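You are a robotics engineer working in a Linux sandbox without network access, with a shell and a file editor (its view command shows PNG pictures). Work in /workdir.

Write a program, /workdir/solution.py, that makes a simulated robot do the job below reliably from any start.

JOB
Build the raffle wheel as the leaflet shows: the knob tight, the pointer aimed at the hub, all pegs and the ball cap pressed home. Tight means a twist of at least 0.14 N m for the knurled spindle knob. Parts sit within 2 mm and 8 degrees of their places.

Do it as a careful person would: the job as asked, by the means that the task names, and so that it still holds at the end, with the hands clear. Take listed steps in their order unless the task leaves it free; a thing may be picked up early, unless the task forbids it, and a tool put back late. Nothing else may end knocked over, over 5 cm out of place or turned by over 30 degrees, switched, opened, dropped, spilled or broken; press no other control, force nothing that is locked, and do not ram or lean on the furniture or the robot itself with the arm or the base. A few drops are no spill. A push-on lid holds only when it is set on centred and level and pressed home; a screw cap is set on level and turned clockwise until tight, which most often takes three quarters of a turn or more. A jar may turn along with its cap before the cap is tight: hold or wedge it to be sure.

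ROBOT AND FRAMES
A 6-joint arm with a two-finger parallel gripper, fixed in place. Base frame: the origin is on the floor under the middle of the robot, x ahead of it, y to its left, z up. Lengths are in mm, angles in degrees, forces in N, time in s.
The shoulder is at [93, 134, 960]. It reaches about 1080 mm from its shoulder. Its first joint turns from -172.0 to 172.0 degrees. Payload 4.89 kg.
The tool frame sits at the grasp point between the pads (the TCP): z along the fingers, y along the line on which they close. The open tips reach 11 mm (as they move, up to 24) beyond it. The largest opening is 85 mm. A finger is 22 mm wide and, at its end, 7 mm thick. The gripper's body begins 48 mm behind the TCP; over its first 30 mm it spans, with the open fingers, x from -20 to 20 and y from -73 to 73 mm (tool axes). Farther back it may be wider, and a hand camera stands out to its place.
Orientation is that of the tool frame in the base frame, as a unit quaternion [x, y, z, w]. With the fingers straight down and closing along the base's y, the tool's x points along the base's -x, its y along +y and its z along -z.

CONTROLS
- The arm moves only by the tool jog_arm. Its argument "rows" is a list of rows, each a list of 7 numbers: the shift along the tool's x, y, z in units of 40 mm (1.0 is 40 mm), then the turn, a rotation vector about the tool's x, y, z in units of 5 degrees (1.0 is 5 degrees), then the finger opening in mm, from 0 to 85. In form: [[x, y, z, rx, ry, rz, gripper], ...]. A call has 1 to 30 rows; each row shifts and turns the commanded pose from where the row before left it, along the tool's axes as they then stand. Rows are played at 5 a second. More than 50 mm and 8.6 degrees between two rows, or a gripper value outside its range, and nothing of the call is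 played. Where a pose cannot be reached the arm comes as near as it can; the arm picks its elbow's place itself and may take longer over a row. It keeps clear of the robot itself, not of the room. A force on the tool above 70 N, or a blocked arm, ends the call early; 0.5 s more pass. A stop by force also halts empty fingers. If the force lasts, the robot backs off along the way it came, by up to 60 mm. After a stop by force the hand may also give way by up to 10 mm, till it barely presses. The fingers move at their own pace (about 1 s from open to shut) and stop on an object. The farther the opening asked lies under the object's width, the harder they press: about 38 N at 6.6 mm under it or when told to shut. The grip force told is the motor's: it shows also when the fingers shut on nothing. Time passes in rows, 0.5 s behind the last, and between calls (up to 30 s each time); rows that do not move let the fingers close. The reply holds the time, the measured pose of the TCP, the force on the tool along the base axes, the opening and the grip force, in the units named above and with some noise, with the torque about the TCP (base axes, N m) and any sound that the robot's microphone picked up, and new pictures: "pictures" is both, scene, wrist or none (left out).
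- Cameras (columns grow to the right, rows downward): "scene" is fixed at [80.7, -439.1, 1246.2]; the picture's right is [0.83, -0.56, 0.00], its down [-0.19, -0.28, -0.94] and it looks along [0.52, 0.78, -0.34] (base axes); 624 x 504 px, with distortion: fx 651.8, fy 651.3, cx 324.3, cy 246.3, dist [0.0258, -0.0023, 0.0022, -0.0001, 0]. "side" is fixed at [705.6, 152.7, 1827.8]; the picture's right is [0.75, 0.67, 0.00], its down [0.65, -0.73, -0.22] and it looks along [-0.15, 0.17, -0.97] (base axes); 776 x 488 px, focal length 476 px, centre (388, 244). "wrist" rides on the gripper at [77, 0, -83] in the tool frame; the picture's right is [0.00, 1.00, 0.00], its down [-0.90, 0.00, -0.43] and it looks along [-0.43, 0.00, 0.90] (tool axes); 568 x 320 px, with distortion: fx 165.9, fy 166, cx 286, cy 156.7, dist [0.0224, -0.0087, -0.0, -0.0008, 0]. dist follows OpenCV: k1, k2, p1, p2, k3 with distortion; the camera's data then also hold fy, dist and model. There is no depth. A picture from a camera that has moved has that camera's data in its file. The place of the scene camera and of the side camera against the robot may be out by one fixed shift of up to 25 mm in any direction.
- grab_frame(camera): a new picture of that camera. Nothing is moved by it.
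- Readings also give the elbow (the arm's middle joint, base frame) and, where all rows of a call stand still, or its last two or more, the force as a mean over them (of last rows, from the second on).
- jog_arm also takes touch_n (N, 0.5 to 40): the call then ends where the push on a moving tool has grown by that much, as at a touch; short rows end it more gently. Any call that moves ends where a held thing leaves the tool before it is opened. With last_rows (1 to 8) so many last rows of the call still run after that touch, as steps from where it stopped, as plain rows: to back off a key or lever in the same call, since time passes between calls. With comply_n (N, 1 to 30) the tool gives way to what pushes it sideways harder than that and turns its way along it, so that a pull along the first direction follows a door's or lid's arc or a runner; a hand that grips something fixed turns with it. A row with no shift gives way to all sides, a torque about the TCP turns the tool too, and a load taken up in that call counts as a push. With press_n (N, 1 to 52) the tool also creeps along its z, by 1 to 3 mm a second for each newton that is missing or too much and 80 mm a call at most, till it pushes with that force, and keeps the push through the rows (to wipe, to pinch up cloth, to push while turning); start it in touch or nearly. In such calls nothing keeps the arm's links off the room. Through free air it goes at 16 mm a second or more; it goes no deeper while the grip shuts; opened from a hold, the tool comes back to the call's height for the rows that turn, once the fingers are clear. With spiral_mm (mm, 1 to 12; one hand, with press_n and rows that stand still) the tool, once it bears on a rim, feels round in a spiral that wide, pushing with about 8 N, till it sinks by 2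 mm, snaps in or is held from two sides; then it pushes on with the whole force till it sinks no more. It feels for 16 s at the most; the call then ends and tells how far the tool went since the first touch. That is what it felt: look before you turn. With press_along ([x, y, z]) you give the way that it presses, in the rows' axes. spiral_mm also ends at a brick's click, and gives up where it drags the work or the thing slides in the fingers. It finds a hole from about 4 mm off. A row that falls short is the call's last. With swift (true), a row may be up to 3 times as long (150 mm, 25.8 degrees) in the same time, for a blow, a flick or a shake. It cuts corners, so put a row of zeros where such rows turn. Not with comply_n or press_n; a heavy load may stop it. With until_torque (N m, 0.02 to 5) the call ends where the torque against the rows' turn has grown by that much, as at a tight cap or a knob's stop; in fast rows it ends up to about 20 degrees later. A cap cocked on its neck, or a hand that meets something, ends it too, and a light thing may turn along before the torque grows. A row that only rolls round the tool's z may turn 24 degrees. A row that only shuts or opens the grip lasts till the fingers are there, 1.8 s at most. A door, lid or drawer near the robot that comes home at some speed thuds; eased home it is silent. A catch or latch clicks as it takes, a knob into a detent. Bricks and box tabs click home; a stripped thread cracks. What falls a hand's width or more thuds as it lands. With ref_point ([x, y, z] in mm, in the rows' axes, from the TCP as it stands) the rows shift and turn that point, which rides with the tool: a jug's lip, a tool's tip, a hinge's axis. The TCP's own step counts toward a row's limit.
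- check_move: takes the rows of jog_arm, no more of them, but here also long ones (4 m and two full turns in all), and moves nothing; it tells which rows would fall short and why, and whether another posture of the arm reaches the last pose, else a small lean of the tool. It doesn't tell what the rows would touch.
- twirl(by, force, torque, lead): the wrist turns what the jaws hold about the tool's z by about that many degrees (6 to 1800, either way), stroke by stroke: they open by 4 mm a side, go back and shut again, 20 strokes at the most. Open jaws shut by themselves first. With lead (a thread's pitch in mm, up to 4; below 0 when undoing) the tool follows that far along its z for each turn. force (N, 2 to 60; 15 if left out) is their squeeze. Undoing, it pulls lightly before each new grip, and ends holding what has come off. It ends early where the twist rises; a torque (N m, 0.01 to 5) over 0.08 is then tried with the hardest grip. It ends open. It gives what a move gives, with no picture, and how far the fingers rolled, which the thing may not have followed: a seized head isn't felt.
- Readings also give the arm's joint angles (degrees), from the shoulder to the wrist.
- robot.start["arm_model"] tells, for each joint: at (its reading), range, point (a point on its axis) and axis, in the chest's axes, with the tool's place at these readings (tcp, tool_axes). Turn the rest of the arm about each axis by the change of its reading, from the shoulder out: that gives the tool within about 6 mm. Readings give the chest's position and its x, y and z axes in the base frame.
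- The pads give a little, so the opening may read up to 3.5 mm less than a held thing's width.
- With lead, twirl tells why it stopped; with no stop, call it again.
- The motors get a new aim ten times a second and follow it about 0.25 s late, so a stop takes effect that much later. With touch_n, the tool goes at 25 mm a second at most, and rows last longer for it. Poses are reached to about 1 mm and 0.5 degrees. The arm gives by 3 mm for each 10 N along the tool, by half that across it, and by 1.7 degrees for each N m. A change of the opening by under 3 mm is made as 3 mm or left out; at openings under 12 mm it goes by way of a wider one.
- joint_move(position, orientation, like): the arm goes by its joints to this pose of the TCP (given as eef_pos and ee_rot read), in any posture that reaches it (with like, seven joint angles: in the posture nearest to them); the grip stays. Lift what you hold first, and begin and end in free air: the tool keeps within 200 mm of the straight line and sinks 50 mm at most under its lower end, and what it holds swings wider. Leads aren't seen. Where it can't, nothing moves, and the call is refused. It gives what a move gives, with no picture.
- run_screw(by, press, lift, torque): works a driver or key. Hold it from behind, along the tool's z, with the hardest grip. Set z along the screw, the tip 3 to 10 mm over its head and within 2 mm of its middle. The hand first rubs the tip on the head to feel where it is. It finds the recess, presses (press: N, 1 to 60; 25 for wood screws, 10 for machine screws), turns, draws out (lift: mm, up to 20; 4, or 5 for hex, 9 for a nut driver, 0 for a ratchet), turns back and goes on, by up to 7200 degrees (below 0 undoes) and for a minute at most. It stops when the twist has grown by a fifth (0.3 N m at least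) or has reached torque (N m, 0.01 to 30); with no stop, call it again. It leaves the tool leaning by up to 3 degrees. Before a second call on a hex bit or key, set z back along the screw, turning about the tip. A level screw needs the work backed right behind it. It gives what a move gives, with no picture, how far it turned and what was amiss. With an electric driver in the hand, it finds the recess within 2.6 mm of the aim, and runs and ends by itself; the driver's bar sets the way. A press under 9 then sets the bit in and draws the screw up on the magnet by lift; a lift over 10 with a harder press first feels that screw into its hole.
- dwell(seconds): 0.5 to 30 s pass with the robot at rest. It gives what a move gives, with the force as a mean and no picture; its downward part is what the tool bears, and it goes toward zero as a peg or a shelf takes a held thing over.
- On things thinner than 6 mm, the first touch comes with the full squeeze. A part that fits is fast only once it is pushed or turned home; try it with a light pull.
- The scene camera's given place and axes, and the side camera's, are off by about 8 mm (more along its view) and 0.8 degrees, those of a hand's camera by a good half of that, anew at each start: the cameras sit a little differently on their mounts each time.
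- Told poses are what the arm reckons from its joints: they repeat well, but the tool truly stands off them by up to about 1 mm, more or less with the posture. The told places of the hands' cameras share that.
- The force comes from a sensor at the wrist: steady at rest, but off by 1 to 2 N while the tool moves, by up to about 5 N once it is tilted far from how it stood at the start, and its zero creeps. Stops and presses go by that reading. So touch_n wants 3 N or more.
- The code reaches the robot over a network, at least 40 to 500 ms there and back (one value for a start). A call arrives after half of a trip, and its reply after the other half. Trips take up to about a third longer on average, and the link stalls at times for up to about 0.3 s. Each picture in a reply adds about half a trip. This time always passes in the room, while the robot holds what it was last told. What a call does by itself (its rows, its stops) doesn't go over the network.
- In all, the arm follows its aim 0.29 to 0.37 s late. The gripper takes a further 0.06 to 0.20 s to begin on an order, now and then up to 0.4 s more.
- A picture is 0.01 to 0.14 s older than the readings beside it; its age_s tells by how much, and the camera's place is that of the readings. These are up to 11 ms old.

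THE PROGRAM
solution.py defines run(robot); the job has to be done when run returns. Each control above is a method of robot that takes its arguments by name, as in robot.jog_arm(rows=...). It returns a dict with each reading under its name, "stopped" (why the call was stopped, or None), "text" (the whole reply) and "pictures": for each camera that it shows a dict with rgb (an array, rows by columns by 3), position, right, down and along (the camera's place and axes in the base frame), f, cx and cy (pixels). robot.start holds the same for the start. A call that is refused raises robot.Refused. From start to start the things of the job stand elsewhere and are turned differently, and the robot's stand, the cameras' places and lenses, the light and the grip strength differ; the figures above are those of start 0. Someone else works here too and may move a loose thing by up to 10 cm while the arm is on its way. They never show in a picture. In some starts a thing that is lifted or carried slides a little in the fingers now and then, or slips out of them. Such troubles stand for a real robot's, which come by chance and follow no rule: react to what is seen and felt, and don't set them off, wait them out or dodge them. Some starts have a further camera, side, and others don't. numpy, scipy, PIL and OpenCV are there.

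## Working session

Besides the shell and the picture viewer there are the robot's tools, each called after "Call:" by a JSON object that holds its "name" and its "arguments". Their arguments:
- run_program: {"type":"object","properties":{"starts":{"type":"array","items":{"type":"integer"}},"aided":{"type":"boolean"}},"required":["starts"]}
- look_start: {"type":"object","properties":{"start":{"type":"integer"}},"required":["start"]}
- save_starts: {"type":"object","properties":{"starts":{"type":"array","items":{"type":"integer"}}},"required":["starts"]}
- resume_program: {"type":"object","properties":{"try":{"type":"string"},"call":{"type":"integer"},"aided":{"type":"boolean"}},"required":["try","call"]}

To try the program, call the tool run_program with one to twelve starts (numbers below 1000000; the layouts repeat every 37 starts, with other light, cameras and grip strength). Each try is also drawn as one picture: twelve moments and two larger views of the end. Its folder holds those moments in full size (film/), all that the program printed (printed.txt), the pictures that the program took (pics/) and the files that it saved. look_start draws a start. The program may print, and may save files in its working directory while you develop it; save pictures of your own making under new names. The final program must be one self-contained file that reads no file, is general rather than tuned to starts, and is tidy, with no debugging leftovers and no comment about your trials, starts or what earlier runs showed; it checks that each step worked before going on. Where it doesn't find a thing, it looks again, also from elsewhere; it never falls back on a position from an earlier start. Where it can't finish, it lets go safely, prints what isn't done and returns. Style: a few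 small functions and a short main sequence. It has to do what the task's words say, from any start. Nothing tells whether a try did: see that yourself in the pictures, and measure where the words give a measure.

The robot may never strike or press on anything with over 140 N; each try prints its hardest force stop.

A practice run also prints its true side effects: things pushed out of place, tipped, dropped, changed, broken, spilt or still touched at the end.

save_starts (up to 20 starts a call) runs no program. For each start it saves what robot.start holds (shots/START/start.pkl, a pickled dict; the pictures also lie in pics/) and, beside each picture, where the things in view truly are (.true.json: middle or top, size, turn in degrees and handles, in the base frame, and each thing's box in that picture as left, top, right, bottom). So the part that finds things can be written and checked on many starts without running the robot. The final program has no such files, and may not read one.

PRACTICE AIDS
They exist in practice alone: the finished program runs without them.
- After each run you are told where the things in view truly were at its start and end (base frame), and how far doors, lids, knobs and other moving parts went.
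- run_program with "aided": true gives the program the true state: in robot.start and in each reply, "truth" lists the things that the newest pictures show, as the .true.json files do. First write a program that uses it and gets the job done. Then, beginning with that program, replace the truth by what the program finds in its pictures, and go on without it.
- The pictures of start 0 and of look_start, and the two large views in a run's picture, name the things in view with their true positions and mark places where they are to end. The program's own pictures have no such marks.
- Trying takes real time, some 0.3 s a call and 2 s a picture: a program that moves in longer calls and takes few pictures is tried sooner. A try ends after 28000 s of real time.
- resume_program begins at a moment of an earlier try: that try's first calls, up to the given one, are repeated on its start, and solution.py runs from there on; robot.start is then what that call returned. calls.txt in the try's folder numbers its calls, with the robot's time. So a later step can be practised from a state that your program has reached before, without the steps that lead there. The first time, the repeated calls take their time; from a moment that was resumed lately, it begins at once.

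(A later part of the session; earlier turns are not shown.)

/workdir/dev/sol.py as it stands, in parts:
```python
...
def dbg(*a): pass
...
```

Call:
{"name": "run_program", "arguments": {"starts": [301,304,306,309,312,313,314,315,316,317,318,319], "aided": true}}

```text
start 301: the program ran to its end; ended at 1768 s after 953 calls; force stops 0; side effects: none; picture: runs/033_start301/film.png
truly, at the start (base frame, mm): raffle wheel base middle [600.0, -474.0, 790.0], turned 179.0 degrees; brass thrust collar middle [293.0, -343.0, 755.0], turned -145.0 degrees; number wheel middle [939.0, -431.0, 766.0], turned -161.0 degrees; blue fibre washer middle [210.0, -317.0, 752.0], turned -121.0 degrees; green pillar middle [553.0, -299.0, 765.0], turned 39.0 degrees; brass pointer middle [365.0, -406.0, 755.0], turned -164.0 degrees; knurled spindle knob middle [204.0, -409.0, 760.0], turned 179.0 degrees; wheel peg middle [379.0, -509.0, 772.0], turned -180.0 degrees; wheel peg middle [333.0, -509.0, 772.0], turned -180.0 degrees; wheel peg middle [287.0, -423.0, 756.0], turned 142.0 degrees; wheel peg middle [146.0, -390.0, 756.0], turned -174.0 degrees; wheel peg middle [379.0, -555.0, 772.0], turned -180.0 degrees; wheel peg middle [333.0, -555.0, 772.0], turned -180.0 degrees; wheel peg middle [287.0, -555.0, 772.0], turned -180.0 degrees; wheel peg middle [241.0, -555.0, 772.0], turned -180.0 degrees; wheel peg middle [379.0, -601.0, 772.0], turned -180.0 degrees
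truly, at the end (base frame, mm): raffle wheel base middle [600.0, -475.0, 790.0], turned 179.0 degrees; brass thrust collar middle [625.0, -475.0, 776.0], turned -167.0 degrees; number wheel middle [625.0, -475.0, 797.0], turned 117.0 degrees; blue fibre washer middle [625.0, -475.0, 815.0], turned -63.0 degrees; green pillar middle [476.0, -472.0, 786.0], turned -1.0 degrees; brass pointer middle [487.0, -472.0, 806.0], turned 179.0 degrees; knurled spindle knob middle [625.0, -475.0, 829.0], turned 26.0 degrees; wheel peg middle [656.0, -382.0, 802.0], turned -154.0 degrees; wheel peg middle [718.0, -506.0, 801.0], turned 176.0 degrees; wheel peg middle [645.0, -571.0, 801.0], turned -168.0 degrees; wheel peg middle [552.0, -540.0, 801.0], turned 151.0 degrees; wheel peg middle [698.0, -410.0, 801.0], turned -167.0 degrees; wheel peg middle [532.0, -444.0, 802.0], turned -168.0 degrees; wheel peg middle [691.0, -548.0, 801.0], turned -155.0 degrees; wheel peg middle [721.0, -455.0, 801.0], turned -153.0 degrees; wheel peg middle [529.0, -495.0, 801.0], turned -168.0 degrees
Setback: no washer was found
Setback: the washer is not where it was
Setback: the knob did not get tight
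The raffle wheel is built.
cpu 156

start 304: the program ran to its end; ended at 1956 s after 1034 calls; force stops 0; side effects: none; picture: runs/033_start304/film.png
truly, at the start (base frame, mm): raffle wheel base middle [388.0, 371.0, 790.0], turned 98.0 degrees; brass thrust collar middle [802.0, 397.0, 755.0], turned 153.0 degrees; number wheel middle [82.0, 386.0, 766.0], turned -95.0 degrees; blue fibre washer middle [611.0, 399.0, 752.0], turned -96.0 degrees; green pillar middle [821.0, 474.0, 765.0], turned 155.0 degrees; brass pointer middle [714.0, 347.0, 755.0], turned -19.0 degrees; knurled spindle knob middle [708.0, 258.0, 760.0], turned -132.0 degrees; wheel peg middle [571.0, 469.0, 756.0], turned -105.0 degrees; wheel peg middle [651.0, 367.0, 756.0], turned 85.0 degrees; wheel peg middle [713.0, 459.0, 772.0], turned 0.0 degrees; wheel peg middle [759.0, 459.0, 772.0], turned 0.0 degrees; wheel peg middle [621.0, 505.0, 772.0], turned 0.0 degrees; wheel peg middle [667.0, 505.0, 772.0], turned 0.0 degrees; wheel peg middle [713.0, 505.0, 772.0], turned 0.0 degrees; wheel peg middle [759.0, 505.0, 772.0], turned 0.0 degrees; wheel peg middle [591.0, 552.0, 756.0], turned 157.0 degrees
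truly, at the end (base frame, mm): raffle wheel base middle [388.0, 371.0, 790.0], turned 98.0 degrees; brass thrust collar middle [392.0, 346.0, 776.0], turned -169.0 degrees; number wheel middle [391.0, 347.0, 797.0], turned -145.0 degrees; blue fibre washer middle [392.0, 347.0, 815.0], turned -124.0 degrees; green pillar middle [370.0, 495.0, 786.0], turned 98.0 degrees; brass pointer middle [372.0, 483.0, 806.0], turned 98.0 degrees; knurled spindle knob middle [391.0, 346.0, 829.0], turned -94.0 degrees; wheel peg middle [488.0, 330.0, 801.0], turned -114.0 degrees; wheel peg middle [426.0, 255.0, 801.0], turned 141.0 degrees; wheel peg middle [316.0, 409.0, 801.0], turned 35.0 degrees; wheel peg middle [454.0, 422.0, 801.0], turned 21.0 degrees; wheel peg middle [357.0, 438.0, 801.0], turned 36.0 degrees; wheel peg middle [295.0, 363.0, 801.0], turned 51.0 degrees; wheel peg middle [329.0, 271.0, 802.0], turned 51.0 degrees; wheel peg middle [467.0, 284.0, 801.0], turned 36.0 degrees; wheel peg middle [375.0, 250.0, 801.0], turned -55.0 degrees
Setback: the collar did not come along
Setback: there was no room to grip the peg
The raffle wheel is built.
cpu 278

start 306: the program ran to its end; ended at 1396 s after 840 calls; force stops 0; side effects: none; picture: runs/033_start306/film.png
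truly, at the start (base frame, mm): raffle wheel base middle [379.0, 485.0, 790.0], turned -1.0 degrees; brass thrust collar middle [598.0, 383.0, 755.0], turned -89.0 degrees; number wheel middle [69.0, 450.0, 766.0], turned -11.0 degrees; blue fibre washer middle [850.0, 572.0, 752.0], turned -2.0 degrees; green pillar middle [441.0, 325.0, 765.0], turned -151.0 degrees; brass pointer middle [721.0, 368.0, 755.0], turned 12.0 degrees; knurled spindle knob middle [795.0, 387.0, 760.0], turned -129.0 degrees; wheel peg middle [599.0, 473.0, 756.0], turned -158.0 degrees; wheel peg middle [568.0, 343.0, 756.0], turned 173.0 degrees; wheel peg middle [675.0, 424.0, 756.0], turned 147.0 degrees; wheel peg middle [719.0, 453.0, 756.0], turned -97.0 degrees; wheel peg middle [621.0, 555.0, 772.0], turned 0.0 degrees; wheel peg middle [667.0, 555.0, 772.0], turned 0.0 degrees; wheel peg middle [713.0, 555.0, 772.0], turned 0.0 degrees; wheel peg middle [841.0, 500.0, 756.0], turned 170.0 degrees; wheel peg middle [621.0, 601.0, 772.0], turned 0.0 degrees
truly, at the end (base frame, mm): raffle wheel base middle [379.0, 486.0, 790.0], turned -1.0 degrees; brass thrust collar middle [354.0, 486.0, 776.0], turned -46.0 degrees; number wheel middle [354.0, 486.0, 797.0], turned -33.0 degrees; blue fibre washer middle [354.0, 486.0, 815.0], turned -14.0 degrees; green pillar middle [504.0, 484.0, 786.0], turned 179.0 degrees; brass pointer middle [492.0, 484.0, 806.0], turned -1.0 degrees; knurled spindle knob middle [354.0, 486.0, 829.0], turned -127.0 degrees; wheel peg middle [288.0, 558.0, 802.0], turned -166.0 degrees; wheel peg middle [333.0, 582.0, 801.0], turned 176.0 degrees; wheel peg middle [261.0, 516.0, 800.0], turned 150.0 degrees; wheel peg middle [281.0, 420.0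, 801.0], turned -41.0 degrees; wheel peg middle [426.0, 552.0, 801.0], turned 12.0 degrees; wheel peg middle [258.0, 465.0, 801.0], turned -2.0 degrees; wheel peg middle [324.0, 393.0, 801.0], turned -3.0 degrees; wheel peg middle [420.0, 413.0, 800.0], turned -94.0 degrees; wheel peg middle [384.0, 579.0, 801.0], turned -3.0 degrees
The raffle wheel is built.
cpu 90

start 309: the program ran to its end; ended at 2566 s after 1346 calls; force stops 0; side effects: none; picture: runs/033_start309/film.png
truly, at the start (base frame, mm): raffle wheel base middle [453.0, 432.0, 790.0], turned -1.0 degrees; brass thrust collar middle [720.0, 303.0, 755.0], turned 0.0 degrees; number wheel middle [99.0, 429.0, 766.0], turned 3.0 degrees; blue fibre washer middle [524.0, 249.0, 752.0], turned -33.0 degrees; green pillar middle [676.0, 253.0, 765.0], turned 135.0 degrees; brass pointer middle [715.0, 364.0, 755.0], turned 20.0 degrees; knurled spindle knob middle [840.0, 275.0, 760.0], turned -83.0 degrees; wheel peg middle [688.0, 421.0, 756.0], turned -77.0 degrees; wheel peg middle [787.0, 411.0, 756.0], turned -178.0 degrees; wheel peg middle [763.0, 459.0, 772.0], turned 0.0 degrees; wheel peg middle [865.0, 467.0, 756.0], turned -91.0 degrees; wheel peg middle [641.0, 518.0, 756.0], turned 62.0 degrees; wheel peg middle [717.0, 505.0, 772.0], turned 0.0 degrees; wheel peg middle [763.0, 505.0, 772.0], turned 0.0 degrees; wheel peg middle [809.0, 505.0, 772.0], turned 0.0 degrees; wheel peg middle [671.0, 551.0, 772.0], turned 0.0 degrees
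truly, at the end (base frame, mm): raffle wheel base middle [453.0, 432.0, 790.0], turned -1.0 degrees; brass thrust collar middle [428.0, 433.0, 776.0], turned 42.0 degrees; number wheel middle [427.0, 433.0, 797.0], turned 2.0 degrees; blue fibre washer middle [427.0, 433.0, 815.0], turned -15.0 degrees; green pillar middle [578.0, 430.0, 786.0], turned 179.0 degrees; brass pointer middle [566.0, 431.0, 806.0], turned -1.0 degrees; knurled spindle knob middle [428.0, 433.0, 829.0], turned -69.0 degrees; wheel peg middle [494.0, 505.0, 801.0], turned 63.0 degrees; wheel peg middle [355.0, 499.0, 801.0], turned 179.0 degrees; wheel peg middle [361.0, 361.0, 801.0], turned 62.0 degrees; wheel peg middle [406.0, 337.0, 801.0], turned -27.0 degrees; wheel peg middle [457.0, 340.0, 801.0], turned -58.0 degrees; wheel peg middle [521.0, 462.0, 801.0], turned 18.0 degrees; wheel peg middle [449.0, 528.0, 801.0], turned 32.0 degrees; wheel peg middle [523.0, 411.0, 801.0], turned 18.0 degrees; wheel peg middle [398.0, 526.0, 801.0], turned 48.0 degrees
Setback: the pictures of the wheel do not agree
Setback: the peg did not go home
Setback: there was no room to grip the peg
Setback: the fingers met something on their way to the peg
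The raffle wheel is built.
cpu 288

start 312: the program ran to its end; ended at 1403 s after 794 calls; force stops 0; side effects: none; picture: runs/033_start312/film.png
truly, at the start (base frame, mm): raffle wheel base middle [559.0, 205.0, 790.0], turned -45.0 degrees; brass thrust collar middle [539.0, -26.0, 755.0], turned -112.0 degrees; number wheel middle [292.0, 416.0, 766.0], turned -35.0 degrees; blue fibre washer middle [680.0, -173.0, 752.0], turned 25.0 degrees; green pillar middle [869.0, -103.0, 765.0], turned 129.0 degrees; brass pointer middle [720.0, -73.0, 755.0], turned -42.0 degrees; knurled spindle knob middle [633.0, -94.0, 760.0], turned -153.0 degrees; wheel peg middle [610.0, -9.0, 756.0], turned -3.0 degrees; wheel peg middle [704.0, 5.0, 756.0], turned -21.0 degrees; wheel peg middle [793.0, -3.0, 772.0], turned -45.0 degrees; wheel peg middle [749.0, -114.0, 756.0], turned -135.0 degrees; wheel peg middle [761.0, 95.0, 772.0], turned -45.0 degrees; wheel peg middle [793.0, 62.0, 772.0], turned -45.0 degrees; wheel peg middle [826.0, 30.0, 772.0], turned -45.0 degrees; wheel peg middle [816.0, -166.0, 756.0], turned 87.0 degrees; wheel peg middle [793.0, 127.0, 772.0], turned -45.0 degrees
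truly, at the end (base frame, mm): raffle wheel base middle [558.0, 205.0, 790.0], turned -45.0 degrees; brass thrust collar middle [541.0, 223.0, 776.0], turned -97.0 degrees; number wheel middle [541.0, 223.0, 797.0], turned -76.0 degrees; blue fibre washer middle [541.0, 223.0, 815.0], turned 103.0 degrees; green pillar middle [647.0, 117.0, 786.0], turned 135.0 degrees; brass pointer middle [639.0, 125.0, 806.0], turned -45.0 degrees; knurled spindle knob middle [541.0, 223.0, 829.0], turned -179.0 degrees; wheel peg middle [591.0, 307.0, 801.0], turned 120.0 degrees; wheel peg middle [455.0, 175.0, 801.0], turned -91.0 degrees; wheel peg middle [626.0, 271.0, 801.0], turned -46.0 degrees; wheel peg middle [540.0, 125.0, 801.0], turned -116.0 degrees; wheel peg middle [443.0, 224.0, 801.0], turned -46.0 degrees; wheel peg middle [639.0, 222.0, 801.0], turned -46.0 degrees; wheel peg middle [457.0, 273.0, 801.0], turned -45.0 degrees; wheel peg middle [542.0, 321.0, 801.0], turned 101.0 degrees; wheel peg middle [491.0, 139.0, 801.0], turned -61.0 degrees
The raffle wheel is built.
cpu 87

start 313: the program ran to its end; ended at 1426 s after 782 calls; force stops 0; side effects: none; picture: runs/033_start313/film.png
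truly, at the start (base frame, mm): raffle wheel base middle [563.0, 179.0, 790.0], turned -49.0 degrees; brass thrust collar middle [772.0, -199.0, 755.0], turned -74.0 degrees; number wheel middle [267.0, 413.0, 766.0], turned -39.0 degrees; blue fibre washer middle [541.0, -79.0, 752.0], turned -150.0 degrees; green pillar middle [809.0, -245.0, 765.0], turned -9.0 degrees; brass pointer middle [736.0, -131.0, 755.0], turned 27.0 degrees; knurled spindle knob middle [666.0, -48.0, 760.0], turned 166.0 degrees; wheel peg middle [691.0, -2.0, 756.0], turned -44.0 degrees; wheel peg middle [761.0, 30.0, 772.0], turned -45.0 degrees; wheel peg middle [739.0, -19.0, 756.0], turned -130.0 degrees; wheel peg middle [795.0, -72.0, 756.0], turned 26.0 degrees; wheel peg middle [761.0, 95.0, 772.0], turned -45.0 degrees; wheel peg middle [793.0, 62.0, 772.0], turned -45.0 degrees; wheel peg middle [826.0, 30.0, 772.0], turned -45.0 degrees; wheel peg middle [888.0, -57.0, 756.0], turned -86.0 degrees; wheel peg middle [793.0, 127.0, 772.0], turned -45.0 degrees
truly, at the end (base frame, mm): raffle wheel base middle [563.0, 179.0, 790.0], turned -49.0 degrees; brass thrust collar middle [547.0, 198.0, 776.0], turned 25.0 degrees; number wheel middle [547.0, 198.0, 797.0], turned -110.0 degrees; blue fibre washer middle [547.0, 198.0, 815.0], turned -140.0 degrees; green pillar middle [645.0, 85.0, 786.0], turned -49.0 degrees; brass pointer middle [637.0, 94.0, 806.0], turned -49.0 degrees; knurled spindle knob middle [547.0, 198.0, 829.0], turned 166.0 degrees; wheel peg middle [635.0, 240.0, 801.0], turned -93.0 degrees; wheel peg middle [602.0, 279.0, 801.0], turned -48.0 degrees; wheel peg middle [589.0, 110.0, 801.0], turned -95.0 degrees; wheel peg middle [555.0, 296.0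, 801.0], turned 90.0 degrees; wheel peg middle [466.0, 254.0, 801.0], turned 11.0 degrees; wheel peg middle [645.0, 190.0, 802.0], turned -34.0 degrees; wheel peg middle [628.0, 143.0, 801.0], turned -49.0 degrees; wheel peg middle [491.0, 118.0, 802.0], turned -35.0 degrees; wheel peg middle [505.0, 287.0, 801.0], turned 25.0 degrees
Setback: the collar is not where it was
The raffle wheel is built.
cpu 122

start 314: the program ran to its end; ended at 1382 s after 882 calls; force stops 0; side effects: none; picture: runs/033_start314/film.png
truly, at the start (base frame, mm): raffle wheel base middle [391.0, 471.0, 790.0], turned 0.0 degrees; brass thrust collar middle [472.0, 307.0, 755.0], turned -6.0 degrees; number wheel middle [2.0, 450.0, 766.0], turned -59.0 degrees; blue fibre washer middle [881.0, 473.0, 752.0], turned 91.0 degrees; green pillar middle [590.0, 370.0, 765.0], turned 64.0 degrees; brass pointer middle [752.0, 397.0, 755.0], turned 180.0 degrees; knurled spindle knob middle [691.0, 337.0, 760.0], turned 64.0 degrees; wheel peg middle [621.0, 509.0, 772.0], turned 0.0 degrees; wheel peg middle [586.0, 319.0, 756.0], turned -176.0 degrees; wheel peg middle [674.0, 434.0, 756.0], turned -104.0 degrees; wheel peg middle [797.0, 457.0, 756.0], turned 112.0 degrees; wheel peg middle [582.0, 553.0, 756.0], turned 23.0 degrees; wheel peg middle [667.0, 555.0, 772.0], turned 0.0 degrees; wheel peg middle [713.0, 555.0, 772.0], turned 0.0 degrees; wheel peg middle [759.0, 555.0, 772.0], turned 0.0 degrees; wheel peg middle [590.0, 588.0, 756.0], turned -94.0 degrees
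truly, at the end (base frame, mm): raffle wheel base middle [391.0, 471.0, 790.0], turned -1.0 degrees; brass thrust collar middle [366.0, 472.0, 776.0], turned 29.0 degrees; number wheel middle [366.0, 472.0, 797.0], turned -61.0 degrees; blue fibre washer middle [366.0, 472.0, 815.0], turned 70.0 degrees; green pillar middle [516.0, 470.0, 786.0], turned 89.0 degrees; brass pointer middle [504.0, 471.0, 806.0], turned 0.0 degrees; knurled spindle knob middle [366.0, 471.0, 829.0], turned 122.0 degrees; wheel peg middle [343.0, 567.0, 801.0], turned 13.0 degrees; wheel peg middle [295.0, 404.0, 802.0], turned 161.0 degrees; wheel peg middle [460.0, 444.0, 801.0], turned -35.0 degrees; wheel peg middle [272.0, 499.0, 801.0], turned 166.0 degrees; wheel peg middle [433.0, 401.0, 802.0], turned -63.0 degrees; wheel peg middle [461.0, 495.0, 801.0], turned -16.0 degrees; wheel peg middle [389.0, 377.0, 801.0], turned -32.0 degrees; wheel peg middle [393.0, 566.0, 801.0], turned -4.0 degrees; wheel peg middle [270.0, 449.0, 801.0], turned 178.0 degrees
The raffle wheel is built.
cpu 112

start 315: the program ran to its end; ended at 1651 s after 925 calls; force stops 0; side effects: none; picture: runs/033_start315/film.png
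truly, at the start (base frame, mm): raffle wheel base middle [450.0, 440.0, 790.0], turned 0.0 degrees; brass thrust collar middle [890.0, 475.0, 755.0], turned 166.0 degrees; number wheel middle [88.0, 383.0, 766.0], turned 58.0 degrees; blue fibre washer middle [899.0, 272.0, 752.0], turned -42.0 degrees; green pillar middle [511.0, 279.0, 765.0], turned -144.0 degrees; brass pointer middle [666.0, 286.0, 755.0], turned 4.0 degrees; knurled spindle knob middle [841.0, 318.0, 760.0], turned -90.0 degrees; wheel peg middle [656.0, 414.0, 756.0], turned 145.0 degrees; wheel peg middle [717.0, 459.0, 772.0], turned 0.0 degrees; wheel peg middle [654.0, 359.0, 756.0], turned 60.0 degrees; wheel peg middle [805.0, 393.0, 756.0], turned -125.0 degrees; wheel peg middle [630.0, 517.0, 756.0], turned 66.0 degrees; wheel peg middle [717.0, 505.0, 772.0], turned 0.0 degrees; wheel peg middle [763.0, 505.0, 772.0], turned 0.0 degrees; wheel peg middle [842.0, 488.0, 756.0], turned -97.0 degrees; wheel peg middle [671.0, 551.0, 772.0], turned 0.0 degrees
truly, at the end (base frame, mm): raffle wheel base middle [450.0, 440.0, 790.0], turned 0.0 degrees; brass thrust collar middle [425.0, 440.0, 776.0], turned 159.0 degrees; number wheel middle [425.0, 440.0, 797.0], turned 60.0 degrees; blue fibre washer middle [425.0, 440.0, 815.0], turned -99.0 degrees; green pillar middle [575.0, 440.0, 786.0], turned -90.0 degrees; brass pointer middle [563.0, 440.0, 806.0], turned 0.0 degrees; knurled spindle knob middle [425.0, 440.0, 829.0], turned -72.0 degrees; wheel peg middle [330.0, 465.0, 801.0], turned 150.0 degrees; wheel peg middle [494.0, 509.0, 802.0], turned 45.0 degrees; wheel peg middle [494.0, 370.0, 801.0], turned -56.0 degrees; wheel peg middle [519.0, 414.0, 800.0], turned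 -32.0 degrees; wheel peg middle [356.0, 370.0, 802.0], turned -14.0 degrees; wheel peg middle [330.0, 414.0, 801.0], turned 44.0 degrees; wheel peg middle [355.0, 509.0, 801.0], turned 0.0 degrees; wheel peg middle [450.0, 345.0, 801.0], turned 120.0 degrees; wheel peg middle [519.0, 465.0, 801.0], turned 15.0 degrees
Setback: the peg is not where it was
The raffle wheel is built.
cpu 121

start 316: the program ran to its end; ended at 1304 s after 854 calls; force stops 0; side effects: none; picture: runs/033_start316/film.png
truly, at the start (base frame, mm): raffle wheel base middle [367.0, 430.0, 790.0], turned -4.0 degrees; brass thrust collar middle [368.0, 242.0, 755.0], turned 179.0 degrees; number wheel middle [12.0, 417.0, 766.0], turned 85.0 degrees; blue fibre washer middle [818.0, 446.0, 752.0], turned 101.0 degrees; green pillar middle [647.0, 269.0, 765.0], turned -92.0 degrees; brass pointer middle [671.0, 349.0, 755.0], turned 72.0 degrees; knurled spindle knob middle [595.0, 342.0, 760.0], turned 19.0 degrees; wheel peg middle [571.0, 459.0, 772.0], turned 0.0 degrees; wheel peg middle [617.0, 459.0, 772.0], turned 0.0 degrees; wheel peg middle [693.0, 288.0, 756.0], turned 7.0 degrees; wheel peg middle [766.0, 399.0, 756.0], turned 132.0 degrees; wheel peg middle [571.0, 505.0, 772.0], turned 0.0 degrees; wheel peg middle [617.0, 505.0, 772.0], turned 0.0 degrees; wheel peg middle [663.0, 505.0, 772.0], turned 0.0 degrees; wheel peg middle [709.0, 505.0, 772.0], turned 0.0 degrees; wheel peg middle [571.0, 551.0, 772.0], turned 0.0 degrees
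truly, at the end (base frame, mm): raffle wheel base middle [368.0, 430.0, 790.0], turned -4.0 degrees; brass thrust collar middle [343.0, 432.0, 776.0], turned -151.0 degrees; number wheel middle [343.0, 432.0, 797.0], turned 27.0 degrees; blue fibre washer middle [343.0, 432.0, 815.0], turned 147.0 degrees; green pillar middle [493.0, 422.0, 786.0], turned -93.0 degrees; brass pointer middle [481.0, 423.0, 806.0], turned -4.0 degrees; knurled spindle knob middle [343.0, 432.0, 829.0], turned -76.0 degrees; wheel peg middle [250.0, 462.0, 801.0], turned 27.0 degrees; wheel peg middle [416.0, 497.0, 801.0], turned 27.0 degrees; wheel peg middle [408.0, 359.0, 800.0], turned -94.0 degrees; wheel peg middle [277.0, 505.0, 801.0], turned 148.0 degrees; wheel peg middle [270.0, 367.0, 801.0], turned -49.0 degrees; wheel peg middle [373.0, 525.0, 801.0], turned -18.0 degrees; wheel peg middle [439.0, 452.0, 801.0], turned -33.0 degrees; wheel peg middle [323.0, 528.0, 801.0], turned -3.0 degrees; wheel peg middle [363.0, 336.0, 801.0], turned -3.0 degrees
Setback: the knob did not get tight
The raffle wheel is built.
cpu 89

start 317: the program ran to its end; ended at 3981 s after 1778 calls; force stops 0; side effects: none; picture: runs/033_start317/film.png
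truly, at the start (base frame, mm): raffle wheel base middle [832.0, 26.0, 790.0], turned -132.0 degrees; brass thrust collar middle [550.0, -16.0, 755.0], turned 137.0 degrees; number wheel middle [1058.0, 264.0, 766.0], turned -19.0 degrees; blue fibre washer middle [688.0, 123.0, 752.0], turned 75.0 degrees; green pillar middle [620.0, -143.0, 765.0], turned -48.0 degrees; brass pointer middle [554.0, -110.0, 755.0], turned -163.0 degrees; knurled spindle knob middle [442.0, -257.0, 760.0], turned 91.0 degrees; wheel peg middle [699.0, -163.0, 772.0], turned -135.0 degrees; wheel peg middle [666.0, -195.0, 772.0], turned -135.0 degrees; wheel peg middle [634.0, -228.0, 772.0], turned -135.0 degrees; wheel peg middle [601.0, -260.0, 772.0], turned -135.0 degrees; wheel peg middle [669.0, -103.0, 756.0], turned -167.0 degrees; wheel peg middle [699.0, -228.0, 772.0], turned -135.0 degrees; wheel peg middle [666.0, -260.0, 772.0], turned -135.0 degrees; wheel peg middle [548.0, -313.0, 756.0], turned -2.0 degrees; wheel peg middle [764.0, -228.0, 772.0], turned -135.0 degrees
truly, at the end (base frame, mm): raffle wheel base middle [830.0, 26.0, 790.0], turned -132.0 degrees; brass thrust collar middle [847.0, 44.0, 776.0], turned 166.0 degrees; number wheel middle [847.0, 44.0, 797.0], turned -44.0 degrees; blue fibre washer middle [847.0, 44.0, 815.0], turned 89.0 degrees; green pillar middle [620.0, -143.0, 765.0], turned -48.0 degrees; brass pointer middle [554.0, -110.0, 755.0], turned -163.0 degrees; knurled spindle knob middle [847.0, 44.0, 829.0], turned 145.0 degrees; wheel peg middle [897.0, -40.0, 801.0], turned -105.0 degrees; wheel peg middle [796.0, 128.0, 801.0], turned -90.0 degrees; wheel peg middle [634.0, -228.0, 772.0], turned -135.0 degrees; wheel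 peg middle [799.0, -42.0, 801.0], turned -104.0 degrees; wheel peg middle [845.0, 142.0, 801.0], turned 132.0 degrees; wheel peg middle [849.0, -54.0, 801.0], turned -105.0 degrees; wheel peg middle [930.0, 95.0, 801.0], turned -164.0 degrees; wheel peg middle [894.0, 130.0, 801.0], turned 105.0 degrees; wheel peg middle [749.0, 42.0, 801.0], turned -119.0 degrees
Setback: the knob is not where it was
Setback: no peg was found
Setback: no peg was found
Setback: no peg was found
Setback: the peg is not in the fingers
Setback: no peg was found
Setback: there was no room to grip the peg
Setback: there was no room to grip the peg
Setback: no peg was found
Setback: no peg was found
Not done: peg, pillar, pointer, cap
cpu 916

start 318: the program ran to its end; ended at 1368 s after 834 calls; force stops 0; side effects: none; picture: runs/033_start318/film.png
truly, at the start (base frame, mm): raffle wheel base middle [459.0, 433.0, 790.0], turned -1.0 degrees; brass thrust collar middle [655.0, 285.0, 755.0], turned 139.0 degrees; number wheel middle [123.0, 385.0, 766.0], turned 32.0 degrees; blue fibre washer middle [845.0, 389.0, 752.0], turned 111.0 degrees; green pillar middle [525.0, 259.0, 765.0], turned -136.0 degrees; brass pointer middle [785.0, 325.0, 755.0], turned -151.0 degrees; knurled spindle knob middle [862.0, 276.0, 760.0], turned -161.0 degrees; wheel peg middle [659.0, 341.0, 756.0], turned 118.0 degrees; wheel peg middle [717.0, 459.0, 772.0], turned 0.0 degrees; wheel peg middle [763.0, 459.0, 772.0], turned 0.0 degrees; wheel peg middle [891.0, 455.0, 756.0], turned -8.0 degrees; wheel peg middle [671.0, 505.0, 772.0], turned 0.0 degrees; wheel peg middle [717.0, 505.0, 772.0], turned 0.0 degrees; wheel peg middle [763.0, 505.0, 772.0], turned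 0.0 degrees; wheel peg middle [924.0, 360.0, 756.0], turned 5.0 degrees; wheel peg middle [671.0, 551.0, 772.0], turned 0.0 degrees
truly, at the end (base frame, mm): raffle wheel base middle [458.0, 432.0, 790.0], turned 0.0 degrees; brass thrust collar middle [433.0, 433.0, 776.0], turned -180.0 degrees; number wheel middle [433.0, 433.0, 797.0], turned 30.0 degrees; blue fibre washer middle [433.0, 433.0, 815.0], turned -149.0 degrees; green pillar middle [583.0, 431.0, 786.0], turned -91.0 degrees; brass pointer middle [572.0, 431.0, 806.0], turned -1.0 degrees; knurled spindle knob middle [433.0, 433.0, 829.0], turned 161.0 degrees; wheel peg middle [339.0, 458.0, 801.0], turned 146.0 degrees; wheel peg middle [364.0, 502.0, 801.0], turned 46.0 degrees; wheel peg middle [503.0, 364.0, 801.0], turned 15.0 degrees; wheel peg middle [528.0, 407.0, 801.0], turned -44.0 degrees; wheel peg middle [459.0, 527.0, 801.0], turned 30.0 degrees; wheel peg middle [364.0, 364.0, 801.0], turned 14.0 degrees; wheel peg middle [339.0, 408.0, 801.0], turned 45.0 degrees; wheel peg middle [408.0, 338.0, 802.0], turned -50.0 degrees; wheel peg middle [408.0, 528.0, 801.0], turned 13.0 degrees
Setback: stopped in row 25: the held thing left the tool; the commanded pose is now the measured one
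The raffle wheel is built.
cpu 102

start 319: the program ran to its end; ended at 1404 s after 735 calls; force stops 0; side effects: none; picture: runs/033_start319/film.png
truly, at the start (base frame, mm): raffle wheel base middle [400.0, 440.0, 790.0], turned 0.0 degrees; brass thrust collar middle [734.0, 321.0, 755.0], turned -49.0 degrees; number wheel middle [58.0, 410.0, 766.0], turned 25.0 degrees; blue fibre washer middle [559.0, 269.0, 752.0], turned 91.0 degrees; green pillar middle [836.0, 527.0, 765.0], turned -39.0 degrees; brass pointer middle [652.0, 315.0, 755.0], turned -24.0 degrees; knurled spindle knob middle [674.0, 245.0, 760.0], turned 35.0 degrees; wheel peg middle [691.0, 392.0, 756.0], turned -2.0 degrees; wheel peg middle [667.0, 459.0, 772.0], turned 0.0 degrees; wheel peg middle [713.0, 459.0, 772.0], turned 0.0 degrees; wheel peg middle [746.0, 378.0, 756.0], turned 174.0 degrees; wheel peg middle [621.0, 505.0, 772.0], turned 0.0 degrees; wheel peg middle [667.0, 505.0, 772.0], turned 0.0 degrees; wheel peg middle [713.0, 505.0, 772.0], turned 0.0 degrees; wheel peg middle [759.0, 505.0, 772.0], turned 0.0 degrees; wheel peg middle [621.0, 551.0, 772.0], turned 0.0 degrees
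truly, at the end (base frame, mm): raffle wheel base middle [401.0, 440.0, 790.0], turned 0.0 degrees; brass thrust collar middle [376.0, 440.0, 776.0], turned 0.0 degrees; number wheel middle [376.0, 440.0, 797.0], turned 31.0 degrees; blue fibre washer middle [376.0, 440.0, 815.0], turned 99.0 degrees; green pillar middle [526.0, 440.0, 786.0], turned 90.0 degrees; brass pointer middle [514.0, 440.0, 806.0], turned 0.0 degrees; knurled spindle knob middle [376.0, 440.0, 829.0], turned 55.0 degrees; wheel peg middle [446.0, 372.0, 801.0], turned -54.0 degrees; wheel peg middle [444.0, 511.0, 801.0], turned 32.0 degrees; wheel peg middle [470.0, 467.0, 801.0], turned 46.0 degrees; wheel peg middle [308.0, 370.0, 801.0], turned 76.0 degrees; wheel peg middle [349.0, 535.0, 801.0], turned 31.0 degrees; wheel peg middle [471.0, 416.0, 801.0], turned -14.0 degrees; wheel peg middle [403.0, 346.0, 801.0], turned 0.0 degrees; wheel peg middle [306.0, 509.0, 801.0], turned 61.0 degrees; wheel peg middle [400.0, 535.0, 801.0], turned 1.0 degrees
Setback: the peg is not where it was
The raffle wheel is built.
cpu 102
```

```bash
cd /workdir && grep "standing rack" runs/033_start317/dbg.txt | head -30; cat runs/033_start317/printed.txt | head -60; wc -l src/*.py
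```

```text
[74 120] standing rack [-0.18 -0.17  0.36  0.39  0.39  0.41  0.45  0.5   0.53  0.54  0.65  0.66]
[246 437] standing rack [-0.16 -0.16  0.37  0.44  0.49  0.5   0.5   0.52  0.55  0.57  0.62  0.66]
[593 1128] standing rack [-0.18 -0.18 -0.18 -0.16 -0.13 -0.12 -0.12 -0.12 -0.11 -0.1   0.4   0.61]
[829 1624] standing rack [-0.19 -0.18 -0.17 -0.16 -0.16 -0.15 -0.14 -0.14 -0.12 -0.11 -0.08  0.43]
[925 1856] standing rack [-0.19 -0.19 -0.19 -0.18 -0.16 -0.16 -0.15 -0.15 -0.13 -0.1  -0.1   0.38]
[1081 2238] standing rack [-0.2  -0.16 -0.15 -0.15 -0.15 -0.14 -0.13 -0.1  -0.1  -0.09 -0.06  0.38]
[1193 2514] standing rack [-0.18 -0.17 -0.16 -0.15 -0.15 -0.13 -0.12 -0.11 -0.1  -0.1  -0.07  0.42]
[1370 2954] standing rack [-0.18 -0.18 -0.17 -0.16 -0.16 -0.15 -0.15 -0.14 -0.13 -0.12 -0.1   0.38]
[1541 3376] standing rack [-0.23 -0.22 -0.2  -0.16 -0.16 -0.16 -0.15 -0.13 -0.12 -0.11 -0.09  0.44]
[1685 3732] standing rack [-0.21 -0.2  -0.17 -0.16 -0.16 -0.16 -0.14 -0.14 -0.14 -0.12 -0.11  0.45]
Setback: the knob is not where it was
Setback: no peg was found
Setback: no peg was found
Setback: no peg was found
Setback: the peg is not in the fingers
Setback: no peg was found
Setback: there was no room to grip the peg
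Setback: there was no room to grip the peg
Setback: no peg was found
Setback: no peg was found
Not done: peg, pillar, pointer, cap
cpu 916
   94 src/a_geo.py
   99 src/b_kit.py
  126 src/c_arm.py
  155 src/d_view.py
  155 src/e_spot.py
  173 src/f_bench.py
  250 src/g_survey.py
  161 src/h_plan.py
  363 src/i_handle.py
   35 src/j_main.py
 1611 total
```

```bash
cd /workdir && cat src/g_survey.py
```

```text
# ---------------------------------------------------------------- looking round

def overview(arm, bench, bearing, radius):
    bearing = np.clip(bearing, -90, 105)  # farther round, the arm meets the robot's body
    place = carry(level(SHOULDER * (1, 1, 0), bearing), (radius, 0, bench.table + LEAFLET_TOP + 40))
    travel(arm, bench, hand_pose(place, bearing + 90, -12))
    return arm.look()


def sweep(arm, bench, attempt):
    """Pictures from high up, along an arc over the base."""
    way = (bench.one("base").middle - SHOULDER)[:2]
    radius = np.clip(norm(way) - 50, 480, 700)
    bearings = heading(way) + np.degrees(np.linspace(-400, 400, 8) / radius) * (1 + 0.15 * (attempt % 3))
    if heading(arm.pose[:3, 3] - SHOULDER) > heading(way):
        bearings = bearings[::-1]
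    return [overview(arm, bench, bearing, radius) for bearing in bearings]


def locate(bench, views, kind, sure):
    """Finds the base, the wheel or the rack in the pictures and notes its place; tells whether it was found."""
    known = bench.all(kind)
    found = [fit(nearest_views(views, thing.middle), thing, FAR) for thing in known]
    if not found or found[0].score < 0.6:
        height = known[0].pose[2, 3] if known and known[0].on else bench.table
        others = [thing.solids[0] for thing in bench.things if thing.kind in LARGE[:LARGE.index(kind)]]
        below = np.mean([view.pose[:3, 3] for view in views], 0)
        found += find(views, ways_to_lie(kind, height), Relief(height, others), below, 750, 8)
    dbg(kind, np.array([t.score for t in found]))
    best = surest(found)
    if not best or best.score < sure:
        return False
    if known:
        bench.move(known[0], best.pose @ inv(known[0].pose))
    else:
        bench.things.append(best)
    return True


def locate_all(bench, views, kinds, sure):
    for kind in kinds:
        if not locate(bench, views, kind, sure):
            raise Setback(f"the {kind} was not found")


def views_round(arm, bench, point, count, distance=220):
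    """Pictures of a point from sides as unlike as the arm can reach."""
    def novelty(tool):
        return min(norm(turn_between(tool, other)) + 100 * norm((tool - other)[:3, 2]) for other in chosen)

    tools = viewpoints(arm, bench, point, distance) + viewpoints(arm, bench, point, distance + 50)
    chosen = tools[:1]
    for _ in tools[1:count]:
        chosen.append(max(tools, key=novelty))
    views = []
    for tool in sorted(chosen, key=lambda tool: -arm.joints[5] * postures(tool[None])[0][0, 5]):
        with suppress(NoWay):
            travel(arm, bench, tool)
            views.append(arm.look())
    return views or [look_at(arm, bench, point)]


def place_camera(arm, views):
    """Measures roughly where the camera sits, from the open fingers, which stand out in the mean of the pictures."""
    blend = copy(views[0])
    blend.rgb, blend.clear, blend.pose = np.mean([view.rgb for view in views], 0), np.ones_like(blend.clear), arm.mount
    shifts = product(range(-12, 13, 4), range(-12, 13, 4), range(-30, 31, 6))  # it is most unsure along its view
    starts = [Thing("fingers", pose(arm.mount[:3, :3] @ shift)) for shift in shifts]
    fingers = surest(fit([blend], start, FAR, (20, 20, 20, FIXED, FIXED, FIXED)) for start in starts)
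    dbg("fingers", fingers.score, -fingers.pose[:3, 3] @ arm.mount[:3, :3])
    if fingers.score > 0.4:
        arm.errors[:3] = -fingers.pose[:3, 3] @ arm.mount[:3, :3]
    return [view.correct(arm.errors) for view in views]


def calibrate(arm, bench):
    """Measures the errors of camera and joints, and the table's height, from pictures of the lying wheel."""
    wheel, spread = bench.one("wheel"), np.repeat((40, 6, 2.5), (3, 3, 4))
    views = views_round(arm, bench, wheel.middle, 8)
    locate_all(bench, views[-1:], ["wheel"], sure=0.35)

    def motion(guess):
        return about(wheel.middle, np.r_[guess[10:13], 0, 0, guess[13]])

    def gaps(guess, matches):
        pixels = [misfit(view.correct(guess[:10]), matched, motion(guess)) for view, matched in zip(views, matches)]
        return np.concatenate(pixels + 30 * [guess[:10] / spread])

    for reach in (7, 4, 2.5, 1.5, 1.2):
        matches = [match(view.correct(arm.errors), wheel, reach) for view in views]
        best = least_squares(gaps, np.r_[arm.errors, np.zeros(4)], loss="soft_l1", f_scale=reach / 6, args=[matches]).x
        arm.errors, wheel.pose = best[:10], motion(best) @ wheel.pose
    dbg("cal", arm.errors.round(2), wheel.pose[2, 3], [round(float(fit([view], wheel, ()).score), 2) for view in views])
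    if min(fit([view], wheel, ()).score for view in views) < 0.5:
        arm.errors = np.zeros(10)
        raise Setback("the pictures of the wheel do not agree")
    bench.table = bench.one("base").pose[2, 3] = wheel.pose[2, 3]


def get_bearings(arm, bench, attempt):
    """Finds base, wheel and leaflet, beginning where the scene camera looks, and calibrates the hand camera."""
    scene = arm.robot.start["pictures"]["scene"]
    eye, along = np.array(scene["position"]), np.array(scene["along"])
    aim = heading(eye + along * (bench.table - eye[2]) / along[2] - SHOULDER)
    bench.things = []
    if not any(locate(bench, [overview(arm, bench, aim + offset + 7 * attempt, 520)], "base", sure=0.2)
               for offset in (0, 20, -20, 40, -40, 60, -60, 80, -80)):
        raise Setback("the base was not found")
    views = place_camera(arm, sweep(arm, bench, attempt))
    locate_all(bench, views, ["base", "wheel"], sure=0.2)
    bench.leaflet = find_leaflet(views, bench.table)
    calibrate(arm, bench)


def standing_pegs(views, holder, holes):
    """The peg that best fits the pictures, for each hole."""
    pegs = []
    for hole in holes:
        peg = Thing("peg", holder.pose @ pose(hole - SHANK * UP), on=holder)
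        near = nearest_views(views, peg.middle)
        peg = fit(near, peg, (2, 1.5), SLIDING)
        pegs.append(replace(peg, score=peg.score - 0.3 * (holder.kind == "rack" and stands_out(near, peg) < 0.1)))
    dbg("standing", holder.kind, np.sort([peg.score for peg in pegs]))
    return pegs


def note_threaded_part(bench, views, kind):
    """A part that slipped from the fingers may have fallen onto its pin, and even home."""
    base = bench.one("base")
    home = base.pose @ pose(SEATS[kind])
    part = surest(fit(views, Thing(kind, raised(home, height)), NEAR, (1, 1, 5, FIXED, FIXED, 5))
                  for height in range(0, 50, 4))
    dbg("threaded", kind, part.score, stands_out(views, part), (part.pose - home)[:3, 3])
    if part.score > 0.55 and (kind in LARGE or stands_out(views, part) > 0.1) and apart(part.pose, home) < 4:
        is_home = part.foot < home[2, 3] + 2 and kind not in ("knob", "cap")
        bench.things = [thing for thing in bench.things if thing.kind != kind]
        bench.things.append(replace(part, pose=home, on=base) if is_home else part)


def note_pegs(bench, views, pegs_in):
    """Notes the pegs in the rack, those that were pressed into the wheel, and any that stands proud of it."""
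    wheel = bench.one("wheel")
    home, *higher = (standing_pegs(views, wheel, WHEEL_HOLES + UP * height) for height in (0, SHANK / 2, SHANK))
    holes = sorted(zip(home, map(surest, zip(*higher))), key=lambda pegs: pegs[1].score - 2 * pegs[0].score)
    bench.things += [peg for peg, _ in holes[:pegs_in]]
    bench.things += [replace(proud, on=None) for _, proud in holes[pegs_in:] if wheel.on and proud.score > 0.45]
    bench.things += [peg for peg in standing_pegs(views, bench.one("rack"), RACK_HOLES) if peg.score > 0.45]


def hide_others(bench, view, thing):
    """Masks what stands higher than a thing's foot and nearer to the camera, or on it."""
    eye = view.pose[:3, 3]
    for other in bench.things:
        if other.on is thing or other not in (thing, thing.on) and norm(other.middle - eye) < norm(thing.middle - eye):
            for solid in other.solids:
                if solid[:, 2].max() > thing.solids[0][:, 2].max() - 3:
                    view.hide(solid)
    return view


def measure(bench, views, thing, freedom=RESTING):
    views = [hide_others(bench, view, thing) for view in views]
    return surest(fit(views, thing, reaches, freedom) for reaches in (NEAR, FAR))


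def examine(arm, bench, thing):
    """What a doubtful find turns out to be from close by; it may be a part that has toppled."""
    views, ground = views_round(arm, bench, thing.middle, 3, 180), bench.relief()
    found = [measure(bench, deepcopy(views), thing)] if thing.foot > bench.table + 10 else []
    for tilt in TILTS[thing.kind]:
        found += find(views, ways_to_lie(thing.kind, thing.foot, tilt), ground, thing.middle, 40, 1, 7)
    dbg(" examine", thing.kind, thing.score, thing.middle, [(round(part.score, 2), round(part.pose[2, 2], 1)) for part in found])
    found += [replace(part, score=fit(views, part, NEAR, ROCKING).score) for part in found]
    return surest(part for part in found if ground.height(part.middle, 0) < part.middle[2]) or replace(thing, score=0)


def note_finds(arm, bench, found, sure=1.0):
    """Lists the best finds of a missing part, examining those that score less than sure; returns the doubtful ones."""
    def is_new(part):
        known = bench.things + mistaken
        return bench.missing(part.kind) and all(norm(part.middle - other.middle) > 11 for other in known)

    mistaken, doubtful = [], []
    for guess in ranked(found):
        if is_new(guess) and len(mistaken) < 3:
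            part = guess if guess.score > sure else examine(arm, bench, guess)
            if is_new(part):
                (bench.things if part.score > 0.54 else doubtful).append(part)
            if part not in bench.things:
                mistaken.append(guess)
    return doubtful


def note_loose_parts(arm, bench, views, fallen):
    """Looks on the table for the parts not accounted for; one kind may have fallen over."""
    ground, middle = bench.ground(250), bench.one("base").middle
    for kind in filter(bench.missing, TILTS):
        tilts, most = TILTS[kind] if kind == fallen else TILTS[kind][:1], 4 + 2 * bench.missing(kind)
        found = [part for tilt in tilts
                 for part in find(views, ways_to_lie(kind, bench.table, tilt), ground, middle, 750, most)]
        dbg(kind, bench.missing(kind), np.sort([t.score for t in found])[::-1][:bench.missing(kind) + 2])
        note_finds(arm, bench, found, 1 if tilts[1:] else 0.62)


def hunt(arm, bench, views, kind):
    """Searches on for a part: on base, wheel and rack, and then from close by all over the table."""
    ground, rack, found = bench.ground(250), bench.one("rack"), []
    for top, tilt in product(map(bench.one, LARGE), TILTS[kind]):
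        found += comb(views, ways_to_lie(kind, top.solids[0][:, 2].max(), tilt), ground, top.middle)
    dbg("comb", np.sort([t.score for t in found])[::-1][:4])
    doubtful = note_finds(arm, bench, [part for part in found if part.score > 0.45])
    places = level_grid((*rack.middle[:2] + CHANCE.uniform(-90, 90, 2), bench.table), 900, 180).reshape(-1, 3)
    places = places[np.abs(bench.ground(50).height(places, 0) - bench.table) < 3]
    for place in sorted(places, key=lambda place: -norm(place - rack.middle)):
        if bench.missing(kind):
            close = views_round(arm, bench, place, 2)
            found = [part for tilt in TILTS[kind]
                     for part in find(close, ways_to_lie(kind, bench.table, tilt), ground, place, 240, 3, 7)]
            dbg("hunt", place, np.sort([t.score for t in found])[::-1][:4])
            doubtful += note_finds(arm, bench, [part for part in found if part.score > 0.45])
    for part in ranked(doubtful):  # as a last resort the fingers tell
        if part.score > 0.4 and not bench.loose(kind) and not bench.tries_at(part.middle):
            bench.things.append(part)
            bench.tried.append(part.middle)


def survey(arm, bench, attempt):
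    """Looks over the whole table, from other places at each attempt, and lists what is on it."""
    pegs_in, due = sum(peg.built_in for peg in bench.all("peg")), bench.steps_left()[0]
    views = sweep(arm, bench, attempt)
    locate_all(bench, views, ["base"], sure=0.3)
    base = bench.one("base")
    close = views_round(arm, bench, base.middle, 3)
    locate_all(bench, close, ["base"], sure=0.25)
    bench.things = [thing for thing in bench.things if thing.kind in LARGE or thing.on is base]
    if attempt and due != "peg":
        note_threaded_part(bench, close, due)
    views += close
    locate_all(bench, views, ["wheel", "rack"], sure=0.4)
    rack = bench.one("rack")
    row = heading(rack.middle - base.middle) + 25 * attempt
    for thing, radius, angles in ((base, 190, (90, 230, 290)), (rack, 150, (-144, -72, 0, 72, 144))):
        views += [look_at(arm, bench, carry(level(thing.middle, row + angle), (radius, 0, 0))) for angle in angles]
    note_pegs(bench, views, pegs_in)
    note_loose_parts(arm, bench, views, due if attempt else None)
    if attempt and bench.missing(due):
        hunt(arm, bench, views, due)
    dbg_bench(arm, bench)
```

```bash
cd /workdir && cat > /tmp/dist.py <<'E'
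import glob,re,numpy as np
for f in sorted(glob.glob('runs/03[0-3]_start*/dbg.txt')+glob.glob('runs/02[4]_start*/dbg.txt')):
    t=open(f).read()
    for m in re.finditer(r'(\[\d+ \d+\]) standing rack \[([^\]]*)\]',t):
        v=np.array(m.group(2).split(),float)
        mid=v[(v>0.0)&(v<0.5)]
        if len(mid): print(f[5:-8],m.group(1),mid, (v>=0.5).sum(), (v<=0).sum(), v[v<=0].max() if (v<=0).any() else None)
E
python /tmp/dist.py
```

```text
030_start140 [882 1548] [0.18] 0 11 -0.17
031_start290 [926 1339] [0.3] 0 11 -0.09
032_start303 [72 118] [0.02] 7 4 -0.04
033_start301 [75 126] [0.49] 8 3 -0.19
033_start317 [74 120] [0.36 0.39 0.39 0.41 0.45] 5 2 -0.17
033_start317 [246 437] [0.37 0.44 0.49] 7 2 -0.16
033_start317 [593 1128] [0.4] 1 10 -0.1
033_start317 [829 1624] [0.43] 0 11 -0.08
033_start317 [925 1856] [0.38] 0 11 -0.1
033_start317 [1081 2238] [0.38] 0 11 -0.06
033_start317 [1193 2514] [0.42] 0 11 -0.07
033_start317 [1370 2954] [0.38] 0 11 -0.1
033_start317 [1541 3376] [0.44] 0 11 -0.09
033_start317 [1685 3732] [0.45] 0 11 -0.11
```

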